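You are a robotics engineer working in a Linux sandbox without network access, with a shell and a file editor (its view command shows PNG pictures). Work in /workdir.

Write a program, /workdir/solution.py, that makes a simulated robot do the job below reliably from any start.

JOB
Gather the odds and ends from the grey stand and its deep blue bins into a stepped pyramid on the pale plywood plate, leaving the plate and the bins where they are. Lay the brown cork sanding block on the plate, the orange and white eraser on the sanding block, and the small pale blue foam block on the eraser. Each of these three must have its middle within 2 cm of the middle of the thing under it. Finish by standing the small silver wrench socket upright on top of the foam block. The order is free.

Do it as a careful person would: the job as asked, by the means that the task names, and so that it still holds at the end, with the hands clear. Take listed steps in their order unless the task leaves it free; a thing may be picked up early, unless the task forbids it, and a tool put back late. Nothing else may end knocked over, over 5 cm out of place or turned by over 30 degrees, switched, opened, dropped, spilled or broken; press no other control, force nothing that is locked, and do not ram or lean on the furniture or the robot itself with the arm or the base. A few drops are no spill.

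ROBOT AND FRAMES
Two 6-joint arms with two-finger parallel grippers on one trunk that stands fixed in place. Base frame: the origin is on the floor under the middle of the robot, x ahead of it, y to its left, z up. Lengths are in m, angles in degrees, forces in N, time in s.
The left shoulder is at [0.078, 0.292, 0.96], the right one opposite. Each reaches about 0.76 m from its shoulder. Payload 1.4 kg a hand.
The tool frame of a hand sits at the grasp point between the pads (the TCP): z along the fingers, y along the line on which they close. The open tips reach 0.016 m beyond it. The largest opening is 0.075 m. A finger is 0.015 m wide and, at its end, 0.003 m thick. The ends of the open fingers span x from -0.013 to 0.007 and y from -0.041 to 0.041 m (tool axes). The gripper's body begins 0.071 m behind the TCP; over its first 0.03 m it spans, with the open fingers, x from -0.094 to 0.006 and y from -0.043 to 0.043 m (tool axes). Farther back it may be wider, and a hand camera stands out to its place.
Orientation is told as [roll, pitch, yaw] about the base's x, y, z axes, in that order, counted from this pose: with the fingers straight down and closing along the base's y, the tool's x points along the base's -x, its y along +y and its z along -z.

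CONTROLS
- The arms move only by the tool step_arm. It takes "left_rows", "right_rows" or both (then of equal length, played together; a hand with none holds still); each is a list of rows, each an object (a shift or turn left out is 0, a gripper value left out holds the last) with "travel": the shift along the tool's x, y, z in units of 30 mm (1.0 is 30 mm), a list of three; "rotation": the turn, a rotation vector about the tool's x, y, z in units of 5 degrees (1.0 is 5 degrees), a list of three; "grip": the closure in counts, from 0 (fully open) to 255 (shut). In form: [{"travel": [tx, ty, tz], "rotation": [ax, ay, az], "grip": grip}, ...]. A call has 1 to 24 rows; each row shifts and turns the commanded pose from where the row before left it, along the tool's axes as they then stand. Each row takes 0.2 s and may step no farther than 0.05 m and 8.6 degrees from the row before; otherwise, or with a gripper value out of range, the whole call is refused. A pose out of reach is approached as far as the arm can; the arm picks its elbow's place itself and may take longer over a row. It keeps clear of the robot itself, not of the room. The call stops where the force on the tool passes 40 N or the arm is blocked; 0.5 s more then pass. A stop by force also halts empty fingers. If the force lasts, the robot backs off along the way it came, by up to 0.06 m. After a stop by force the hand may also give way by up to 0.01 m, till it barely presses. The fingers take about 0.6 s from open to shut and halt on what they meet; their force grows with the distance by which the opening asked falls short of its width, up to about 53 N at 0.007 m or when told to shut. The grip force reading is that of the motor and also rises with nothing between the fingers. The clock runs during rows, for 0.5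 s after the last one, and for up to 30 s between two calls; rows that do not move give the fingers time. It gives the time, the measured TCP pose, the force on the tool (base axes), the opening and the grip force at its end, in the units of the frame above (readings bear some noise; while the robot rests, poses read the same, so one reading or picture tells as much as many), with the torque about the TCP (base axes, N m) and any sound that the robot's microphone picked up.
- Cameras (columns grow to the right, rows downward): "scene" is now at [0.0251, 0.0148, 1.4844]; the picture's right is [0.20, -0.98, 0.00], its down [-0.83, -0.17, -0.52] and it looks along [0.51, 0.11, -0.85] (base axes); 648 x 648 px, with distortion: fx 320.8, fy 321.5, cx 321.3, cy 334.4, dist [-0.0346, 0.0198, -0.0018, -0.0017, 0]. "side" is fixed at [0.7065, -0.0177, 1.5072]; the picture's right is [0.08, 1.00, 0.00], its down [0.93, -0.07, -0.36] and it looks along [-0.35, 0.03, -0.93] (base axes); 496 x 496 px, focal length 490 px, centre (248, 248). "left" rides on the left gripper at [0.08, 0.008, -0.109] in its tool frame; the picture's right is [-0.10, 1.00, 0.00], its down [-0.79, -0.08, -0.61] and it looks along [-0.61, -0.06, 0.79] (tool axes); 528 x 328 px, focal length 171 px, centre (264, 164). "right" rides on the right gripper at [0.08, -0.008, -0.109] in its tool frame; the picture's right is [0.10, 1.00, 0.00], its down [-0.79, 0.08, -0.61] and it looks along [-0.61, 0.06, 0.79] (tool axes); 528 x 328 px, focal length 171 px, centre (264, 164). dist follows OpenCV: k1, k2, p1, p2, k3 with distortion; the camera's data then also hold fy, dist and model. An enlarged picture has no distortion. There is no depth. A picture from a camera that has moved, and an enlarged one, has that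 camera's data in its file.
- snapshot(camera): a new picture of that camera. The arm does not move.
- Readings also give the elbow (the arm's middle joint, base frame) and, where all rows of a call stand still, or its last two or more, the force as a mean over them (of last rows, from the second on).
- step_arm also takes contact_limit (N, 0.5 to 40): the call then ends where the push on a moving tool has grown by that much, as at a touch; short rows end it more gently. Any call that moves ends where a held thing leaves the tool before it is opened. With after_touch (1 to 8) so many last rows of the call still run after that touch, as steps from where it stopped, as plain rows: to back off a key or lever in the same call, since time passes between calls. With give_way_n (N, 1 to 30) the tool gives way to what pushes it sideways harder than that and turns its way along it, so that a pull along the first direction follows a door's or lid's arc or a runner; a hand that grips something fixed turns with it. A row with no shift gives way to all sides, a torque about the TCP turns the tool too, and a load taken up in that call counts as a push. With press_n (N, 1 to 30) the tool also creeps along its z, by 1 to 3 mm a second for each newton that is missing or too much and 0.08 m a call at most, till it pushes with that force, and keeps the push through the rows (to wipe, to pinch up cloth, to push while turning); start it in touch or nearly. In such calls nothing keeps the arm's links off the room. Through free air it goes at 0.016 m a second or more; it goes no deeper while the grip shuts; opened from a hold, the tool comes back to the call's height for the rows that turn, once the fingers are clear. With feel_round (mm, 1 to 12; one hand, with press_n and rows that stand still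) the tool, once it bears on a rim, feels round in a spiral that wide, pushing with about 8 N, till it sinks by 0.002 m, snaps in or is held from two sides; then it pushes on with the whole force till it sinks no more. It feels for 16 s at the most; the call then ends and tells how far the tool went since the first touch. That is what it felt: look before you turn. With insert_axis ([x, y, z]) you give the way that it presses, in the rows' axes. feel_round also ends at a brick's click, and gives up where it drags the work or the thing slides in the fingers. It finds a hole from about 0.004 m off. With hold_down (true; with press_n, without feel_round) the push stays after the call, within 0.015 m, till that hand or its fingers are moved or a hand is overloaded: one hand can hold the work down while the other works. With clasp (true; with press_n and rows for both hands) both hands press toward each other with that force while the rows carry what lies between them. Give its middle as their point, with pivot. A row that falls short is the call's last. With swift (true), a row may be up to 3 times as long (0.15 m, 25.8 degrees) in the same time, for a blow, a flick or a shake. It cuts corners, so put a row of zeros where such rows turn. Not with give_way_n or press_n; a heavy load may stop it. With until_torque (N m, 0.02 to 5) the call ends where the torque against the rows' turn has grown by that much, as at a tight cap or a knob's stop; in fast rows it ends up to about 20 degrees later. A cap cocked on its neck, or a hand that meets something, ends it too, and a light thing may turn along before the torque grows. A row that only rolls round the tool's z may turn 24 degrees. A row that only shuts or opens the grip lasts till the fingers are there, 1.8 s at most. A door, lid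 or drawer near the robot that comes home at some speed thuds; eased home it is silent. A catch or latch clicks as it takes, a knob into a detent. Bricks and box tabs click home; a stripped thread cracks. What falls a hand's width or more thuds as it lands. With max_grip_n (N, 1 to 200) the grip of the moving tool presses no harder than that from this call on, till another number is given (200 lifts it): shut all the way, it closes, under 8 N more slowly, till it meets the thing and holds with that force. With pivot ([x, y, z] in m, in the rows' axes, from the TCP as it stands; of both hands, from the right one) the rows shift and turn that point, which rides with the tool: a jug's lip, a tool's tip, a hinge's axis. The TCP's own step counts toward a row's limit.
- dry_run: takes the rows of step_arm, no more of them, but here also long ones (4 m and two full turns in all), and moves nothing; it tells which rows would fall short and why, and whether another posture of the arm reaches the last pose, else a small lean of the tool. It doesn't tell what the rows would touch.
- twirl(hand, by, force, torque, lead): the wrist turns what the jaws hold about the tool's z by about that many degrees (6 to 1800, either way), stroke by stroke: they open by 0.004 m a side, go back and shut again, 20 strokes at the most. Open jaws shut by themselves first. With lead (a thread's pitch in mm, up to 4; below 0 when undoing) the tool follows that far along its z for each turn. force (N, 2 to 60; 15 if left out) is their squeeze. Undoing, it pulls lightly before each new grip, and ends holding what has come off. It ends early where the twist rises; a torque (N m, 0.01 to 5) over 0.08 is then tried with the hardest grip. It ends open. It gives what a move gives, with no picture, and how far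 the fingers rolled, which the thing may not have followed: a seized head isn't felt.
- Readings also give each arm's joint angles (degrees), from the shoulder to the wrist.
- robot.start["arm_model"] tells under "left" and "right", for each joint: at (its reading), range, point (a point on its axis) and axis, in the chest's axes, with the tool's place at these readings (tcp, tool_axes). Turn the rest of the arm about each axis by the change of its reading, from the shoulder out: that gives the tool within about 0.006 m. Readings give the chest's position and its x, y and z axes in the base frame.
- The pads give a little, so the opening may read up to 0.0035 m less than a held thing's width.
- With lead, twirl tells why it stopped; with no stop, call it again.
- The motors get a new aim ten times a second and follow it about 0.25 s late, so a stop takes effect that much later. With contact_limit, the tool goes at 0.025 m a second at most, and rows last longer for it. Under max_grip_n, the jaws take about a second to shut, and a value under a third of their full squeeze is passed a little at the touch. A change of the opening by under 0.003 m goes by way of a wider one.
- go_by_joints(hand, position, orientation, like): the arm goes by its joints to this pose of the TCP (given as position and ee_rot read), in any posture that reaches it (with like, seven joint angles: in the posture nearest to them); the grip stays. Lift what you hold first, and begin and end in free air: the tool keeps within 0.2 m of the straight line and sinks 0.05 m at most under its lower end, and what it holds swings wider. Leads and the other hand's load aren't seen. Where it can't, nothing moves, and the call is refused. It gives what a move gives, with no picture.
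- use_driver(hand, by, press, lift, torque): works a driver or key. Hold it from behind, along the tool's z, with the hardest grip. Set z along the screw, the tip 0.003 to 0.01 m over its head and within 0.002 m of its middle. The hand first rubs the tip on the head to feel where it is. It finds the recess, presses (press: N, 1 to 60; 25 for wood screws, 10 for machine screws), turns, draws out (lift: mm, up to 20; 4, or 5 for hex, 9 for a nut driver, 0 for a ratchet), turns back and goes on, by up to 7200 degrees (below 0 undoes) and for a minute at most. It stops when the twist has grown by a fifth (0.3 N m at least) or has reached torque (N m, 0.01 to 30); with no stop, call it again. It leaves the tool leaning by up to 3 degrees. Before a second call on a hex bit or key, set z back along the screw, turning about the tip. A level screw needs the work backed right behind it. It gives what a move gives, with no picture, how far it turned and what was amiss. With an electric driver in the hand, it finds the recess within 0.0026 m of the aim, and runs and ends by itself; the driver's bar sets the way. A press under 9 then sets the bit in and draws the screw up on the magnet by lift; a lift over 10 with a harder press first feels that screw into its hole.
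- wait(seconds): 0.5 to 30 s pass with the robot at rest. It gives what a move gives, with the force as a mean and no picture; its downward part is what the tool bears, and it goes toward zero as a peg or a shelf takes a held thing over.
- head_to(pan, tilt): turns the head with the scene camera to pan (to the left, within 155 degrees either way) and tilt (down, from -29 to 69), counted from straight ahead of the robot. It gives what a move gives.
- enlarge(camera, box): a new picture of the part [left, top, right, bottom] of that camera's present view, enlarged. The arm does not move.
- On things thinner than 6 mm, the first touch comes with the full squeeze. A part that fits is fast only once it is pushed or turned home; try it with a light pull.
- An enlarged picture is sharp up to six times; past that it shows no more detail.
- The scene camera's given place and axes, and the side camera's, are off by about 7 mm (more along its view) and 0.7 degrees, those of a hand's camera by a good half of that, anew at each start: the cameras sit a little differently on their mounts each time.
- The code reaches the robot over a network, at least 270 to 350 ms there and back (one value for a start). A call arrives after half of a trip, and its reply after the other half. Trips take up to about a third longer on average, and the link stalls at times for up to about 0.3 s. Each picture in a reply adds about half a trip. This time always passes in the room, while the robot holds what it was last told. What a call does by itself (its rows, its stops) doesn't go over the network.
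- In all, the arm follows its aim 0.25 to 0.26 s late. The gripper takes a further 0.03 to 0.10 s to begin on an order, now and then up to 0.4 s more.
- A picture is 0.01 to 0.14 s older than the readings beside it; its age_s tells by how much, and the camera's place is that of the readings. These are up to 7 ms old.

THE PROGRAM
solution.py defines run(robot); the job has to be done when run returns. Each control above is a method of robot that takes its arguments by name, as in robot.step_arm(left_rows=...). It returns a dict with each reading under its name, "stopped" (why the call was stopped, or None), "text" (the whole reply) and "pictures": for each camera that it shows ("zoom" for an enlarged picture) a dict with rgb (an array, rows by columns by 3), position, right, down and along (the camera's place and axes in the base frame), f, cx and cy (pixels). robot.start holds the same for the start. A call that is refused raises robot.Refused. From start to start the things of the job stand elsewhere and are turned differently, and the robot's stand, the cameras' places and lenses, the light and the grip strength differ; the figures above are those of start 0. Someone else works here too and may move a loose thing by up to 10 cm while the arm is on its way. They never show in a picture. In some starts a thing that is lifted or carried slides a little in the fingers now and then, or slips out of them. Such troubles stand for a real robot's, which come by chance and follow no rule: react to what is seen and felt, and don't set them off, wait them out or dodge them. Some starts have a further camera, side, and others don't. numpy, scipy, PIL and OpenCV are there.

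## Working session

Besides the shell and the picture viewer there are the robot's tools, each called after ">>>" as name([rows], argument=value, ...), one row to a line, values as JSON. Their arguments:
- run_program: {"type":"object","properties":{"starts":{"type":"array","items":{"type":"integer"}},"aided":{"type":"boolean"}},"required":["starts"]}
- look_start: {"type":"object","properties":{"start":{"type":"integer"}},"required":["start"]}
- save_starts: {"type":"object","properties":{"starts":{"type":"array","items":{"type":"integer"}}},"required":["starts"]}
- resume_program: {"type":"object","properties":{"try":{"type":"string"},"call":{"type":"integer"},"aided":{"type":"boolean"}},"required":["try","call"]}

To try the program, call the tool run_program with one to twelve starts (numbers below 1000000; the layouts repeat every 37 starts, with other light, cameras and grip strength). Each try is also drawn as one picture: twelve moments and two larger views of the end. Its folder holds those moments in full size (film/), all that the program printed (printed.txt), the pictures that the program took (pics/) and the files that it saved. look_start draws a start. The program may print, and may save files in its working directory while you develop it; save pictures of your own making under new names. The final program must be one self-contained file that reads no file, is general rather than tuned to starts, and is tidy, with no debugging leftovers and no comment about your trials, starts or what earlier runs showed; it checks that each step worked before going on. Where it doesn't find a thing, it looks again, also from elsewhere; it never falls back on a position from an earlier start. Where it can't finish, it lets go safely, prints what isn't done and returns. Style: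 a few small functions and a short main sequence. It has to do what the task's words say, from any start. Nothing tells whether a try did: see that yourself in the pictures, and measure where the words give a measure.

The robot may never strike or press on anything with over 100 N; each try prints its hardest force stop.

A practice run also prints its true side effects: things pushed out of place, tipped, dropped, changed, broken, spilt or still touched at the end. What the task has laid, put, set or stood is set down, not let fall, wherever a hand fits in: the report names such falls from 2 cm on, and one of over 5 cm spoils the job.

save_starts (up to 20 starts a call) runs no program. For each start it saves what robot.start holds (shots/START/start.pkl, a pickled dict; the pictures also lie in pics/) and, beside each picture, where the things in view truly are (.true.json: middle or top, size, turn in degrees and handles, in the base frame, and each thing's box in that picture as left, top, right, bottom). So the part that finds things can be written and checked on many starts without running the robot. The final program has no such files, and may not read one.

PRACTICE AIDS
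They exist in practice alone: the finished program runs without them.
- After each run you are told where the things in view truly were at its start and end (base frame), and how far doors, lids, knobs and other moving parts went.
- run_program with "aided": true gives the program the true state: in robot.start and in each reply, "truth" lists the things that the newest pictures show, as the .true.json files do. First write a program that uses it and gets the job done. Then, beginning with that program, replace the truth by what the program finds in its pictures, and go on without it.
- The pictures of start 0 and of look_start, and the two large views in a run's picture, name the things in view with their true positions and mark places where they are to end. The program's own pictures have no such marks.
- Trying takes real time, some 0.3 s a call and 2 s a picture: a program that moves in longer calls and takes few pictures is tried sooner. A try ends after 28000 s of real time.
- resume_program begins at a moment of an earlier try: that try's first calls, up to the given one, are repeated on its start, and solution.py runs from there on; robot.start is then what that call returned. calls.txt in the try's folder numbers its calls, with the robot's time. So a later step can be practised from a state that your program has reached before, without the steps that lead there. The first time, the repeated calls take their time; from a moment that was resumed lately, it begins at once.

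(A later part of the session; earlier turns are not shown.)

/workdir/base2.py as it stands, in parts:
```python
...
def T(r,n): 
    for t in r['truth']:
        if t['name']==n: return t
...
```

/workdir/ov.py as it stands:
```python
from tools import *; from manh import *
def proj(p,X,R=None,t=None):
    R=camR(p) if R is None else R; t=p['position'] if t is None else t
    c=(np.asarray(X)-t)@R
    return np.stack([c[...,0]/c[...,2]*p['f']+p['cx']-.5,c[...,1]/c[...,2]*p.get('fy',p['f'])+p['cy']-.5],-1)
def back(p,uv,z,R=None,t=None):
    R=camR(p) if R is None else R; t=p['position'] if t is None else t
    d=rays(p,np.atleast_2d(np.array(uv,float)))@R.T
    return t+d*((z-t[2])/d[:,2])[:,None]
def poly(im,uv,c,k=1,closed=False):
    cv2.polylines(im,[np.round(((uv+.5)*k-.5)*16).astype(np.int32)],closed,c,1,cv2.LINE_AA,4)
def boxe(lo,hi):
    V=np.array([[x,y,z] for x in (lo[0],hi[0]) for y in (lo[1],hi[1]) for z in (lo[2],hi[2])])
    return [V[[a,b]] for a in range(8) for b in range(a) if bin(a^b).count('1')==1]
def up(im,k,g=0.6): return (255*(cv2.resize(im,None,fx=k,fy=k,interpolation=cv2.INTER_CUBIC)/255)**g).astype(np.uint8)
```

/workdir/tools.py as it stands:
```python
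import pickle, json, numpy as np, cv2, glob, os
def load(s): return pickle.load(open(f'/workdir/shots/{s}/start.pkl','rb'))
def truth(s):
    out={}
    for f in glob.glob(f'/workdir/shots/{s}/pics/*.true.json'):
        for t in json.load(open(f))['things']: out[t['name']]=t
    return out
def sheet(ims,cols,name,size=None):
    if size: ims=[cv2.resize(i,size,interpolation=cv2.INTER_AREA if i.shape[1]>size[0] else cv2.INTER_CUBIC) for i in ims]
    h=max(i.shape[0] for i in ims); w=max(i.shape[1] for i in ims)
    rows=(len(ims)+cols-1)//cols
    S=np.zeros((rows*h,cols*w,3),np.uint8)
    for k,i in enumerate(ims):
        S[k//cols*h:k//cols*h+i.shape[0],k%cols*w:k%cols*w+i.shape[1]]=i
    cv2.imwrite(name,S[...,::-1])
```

```bash
cd /workdir; python3 -c "
from tools import *
ims=[];h=[]
for s in [1,2,7,10,13]:
    L=pickle.load(open(f'runs/006_start{s}/log.pkl','rb')); D=dict(L)
    ims.append(D['zoom']['pictures']['zoom']['rgb'])
    h.append(cv2.resize(D['zoom_s']['pictures']['zoom']['rgb'][270:378,270:378],(216,216)))
ims.append(np.vstack([np.hstack(h[:3]),np.hstack(h[3:]+[h[0]*0])]))
sheet(ims,3,'pics/a.png')
ims=[]
for s in [1,2,7,10,13]:
    L=pickle.load(open(f'runs/006_start{s}/log.pkl','rb'))
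    H=[v for k,v in L if k=='hand']
    ims+=[v[3]['pictures'][v[0]]['rgb'] for v in H if v[1] in ('wrench socket',)][:2]+[v[3]['pictures'][v[0]]['rgb'] for v in H if v[1] in ('foam offcut','sanding block')][:1]
sheet(ims[:12],3,'pics/b.png')
"
```

```text
(no output)
```

View /workdir/pics/a.png

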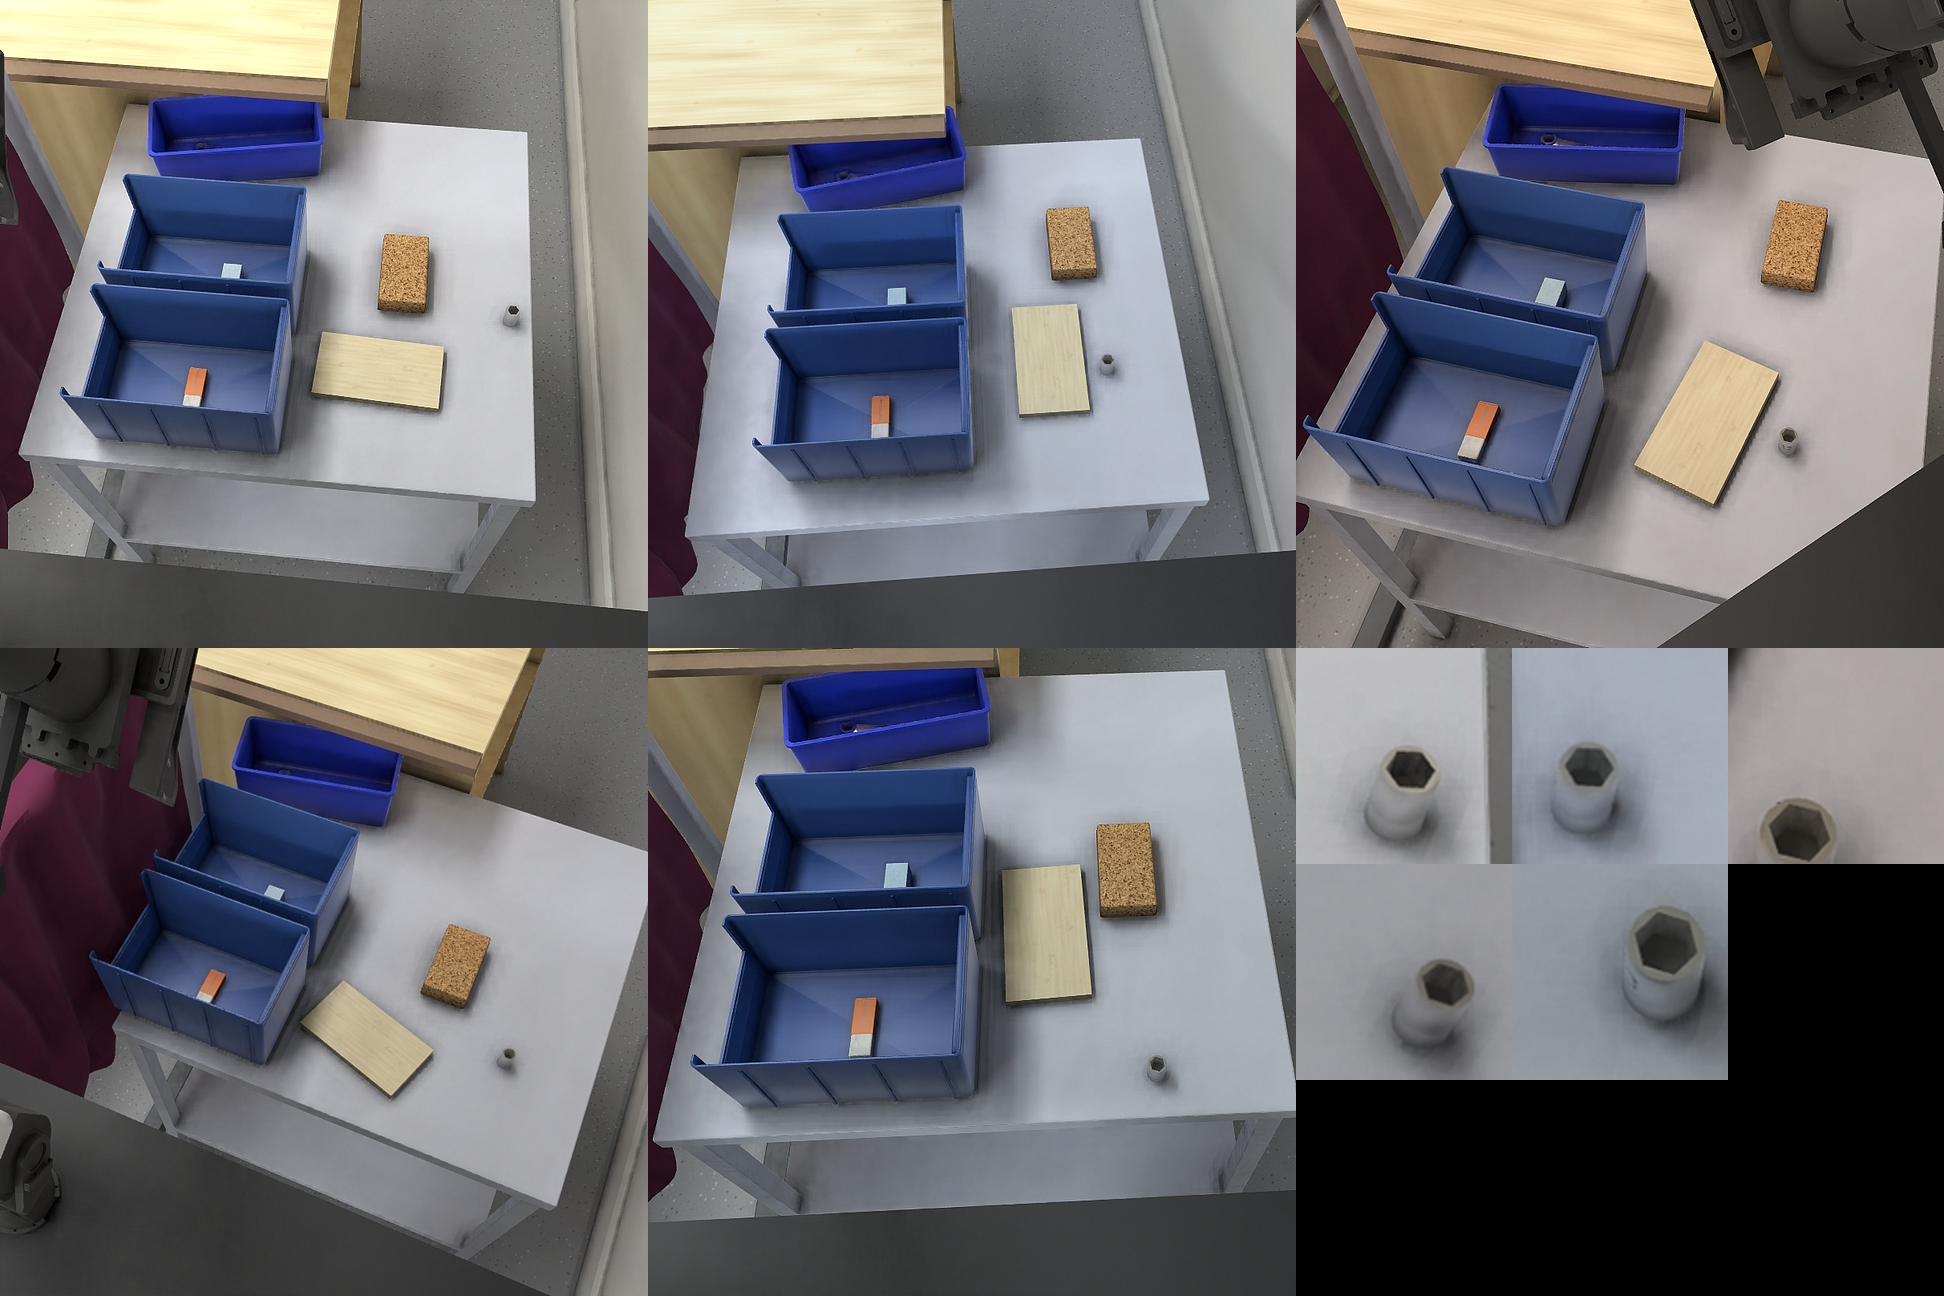

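View /workdir/pics/b.png

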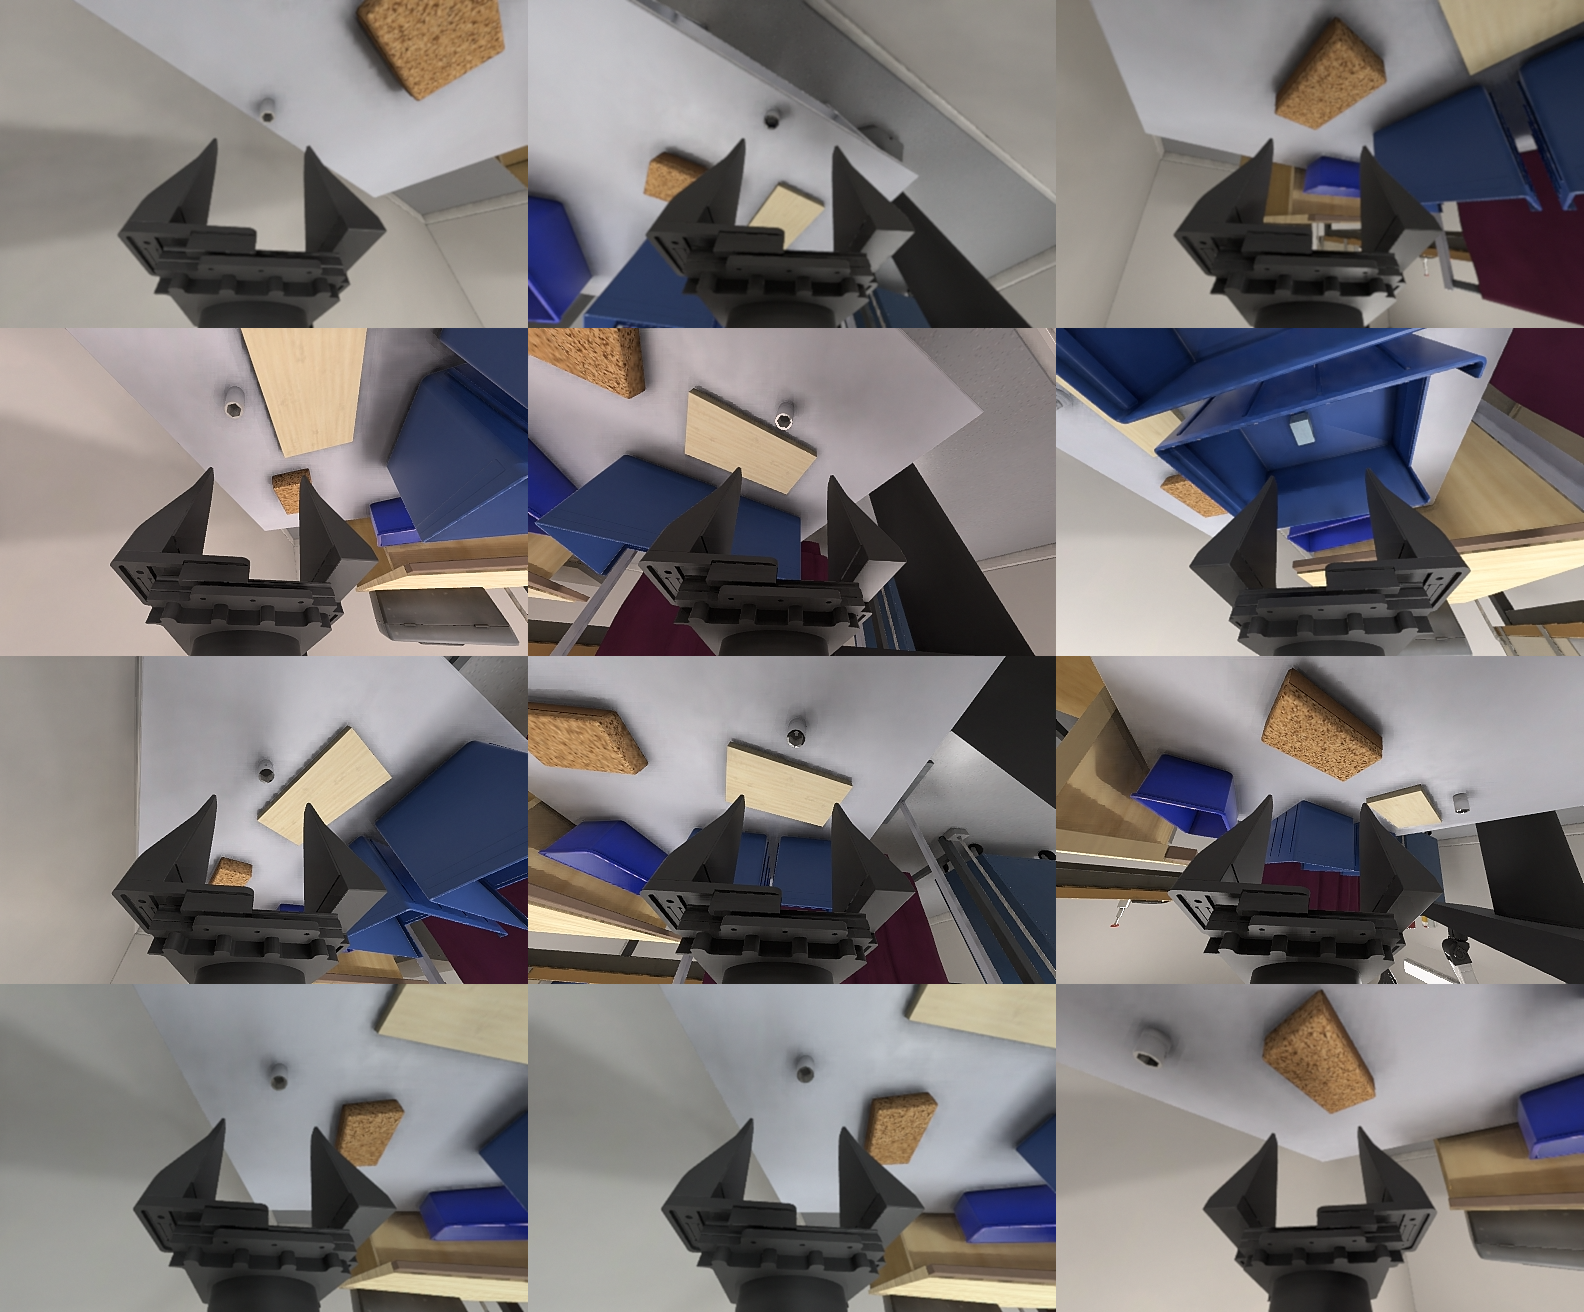

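```bash
cd /workdir; cat > col.py <<'E'
from ov import *
np.set_printoptions(precision=2,suppress=True,linewidth=200)
acc={}
def add(k,c,w):
    c=np.log(np.asarray(c,float)+1)-np.log(w+1); acc.setdefault(k,[]).append([c[0]-c[1],c[2]-c[1],c[1]])
for s in list(range(38))+[44,74]:
    d=load(s)
    for cam in ['scene','side','left','right']:
        p=d['pictures'][cam]; im=p['rgb']
        B={t['name']:t['box'] for t in json.load(open(f'shots/{s}/pics/000_{cam}.true.json'))['things']}
        def px(n,g=0):
            l,t,r,b=B[n]; return im[max(t-g,0):b+g+1,max(l-g,0):r+g+1].reshape(-1,3).astype(float)
        if 'wrench socket' not in B: continue
        w=px('wrench socket',6); w=w[w.mean(1)>=np.percentile(w.mean(1),60)]; w=np.median(w,0); add('stand '+cam,w,np.ones(3)*w[1])
        def ch(P): L=np.log(P+1)-np.log(w+1); return L[:,0]-L[:,1],L[:,2]-L[:,1],L[:,1]
        for n,f in [('plywood hatch blank',lambda a,b,l:(b<-.15)&(a<.25)&(l>-.4)),('sanding block',lambda a,b,l:(b<-.3)&(a>.22)),('eraser',lambda a,b,l:(a>.35)),('foam offcut',lambda a,b,l:(b<.15)&(a<-.03)&(l>-.6)),('tubing bin',lambda a,b,l:(b>.2)&(a<-.1))]:
            if n in B:
                P=px(n); m=f(*ch(P))
                if m.sum()>12:
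                    add(n,np.median(P[m],0),w)
                    if n=='tubing bin':
                        a,b,l=ch(P[m]); acc.setdefault('binlo',[]).append([np.percentile(a,5),np.percentile(b,5),0]);acc.setdefault('binhi',[]).append([np.percentile(a,95),np.percentile(b,95),0])
for k,v in acc.items(): v=np.array(v); print(k,len(v),np.percentile(v,[3,50,97],axis=0).T.tolist().__repr__()[:0],*np.percentile(v,[3,50,97],axis=0).T)
E
python3 col.py
```

```text
Traceback (most recent call last):
  File "/workdir/col.py", line 10, in <module>
    B={t['name']:t['box'] for t in json.load(open(f'shots/{s}/pics/000_{cam}.true.json'))['things']}
                 ~^^^^^^^
KeyError: 'box'
```

```bash
cd /workdir; sed -i "s/\['things'\]}$/['things'] if 'box' in t}/" col.py; python3 col.py
```

```text
stand scene 32  [-0.05 -0.    0.04] [-0.03  0.03  0.09] [0. 0. 0.]
plywood hatch blank 152  [0.07 0.08 0.09] [-0.25 -0.23 -0.21] [-0.07  0.03  0.18]
sanding block 139  [0.26 0.27 0.3 ] [-0.47 -0.45 -0.4 ] [-0.58 -0.31 -0.21]
eraser 142  [0.41 0.49 0.57] [-0.64 -0.4  -0.24] [-0.73 -0.42 -0.25]
foam offcut 106  [-0.13 -0.11 -0.09] [0.02 0.04 0.07] [-0.07  0.1   0.21]
tubing bin 152  [-0.43 -0.28 -0.15] [0.33 0.45 0.57] [-1.35 -1.12 -0.7 ]
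binlo 152  [-0.86 -0.68 -0.53] [0.24 0.3  0.4 ] [0. 0. 0.]
binhi 152  [-0.22 -0.14 -0.11] [0.63 0.78 0.92] [0. 0. 0.]
stand side 40  [-0.07 -0.01  0.05] [-0.02  0.03  0.09] [0. 0. 0.]
stand left 40  [-0.04  0.    0.05] [-0.02  0.03  0.08] [0. 0. 0.]
stand right 40  [-0.05 -0.    0.06] [-0.02  0.03  0.09] [0. 0. 0.]
```

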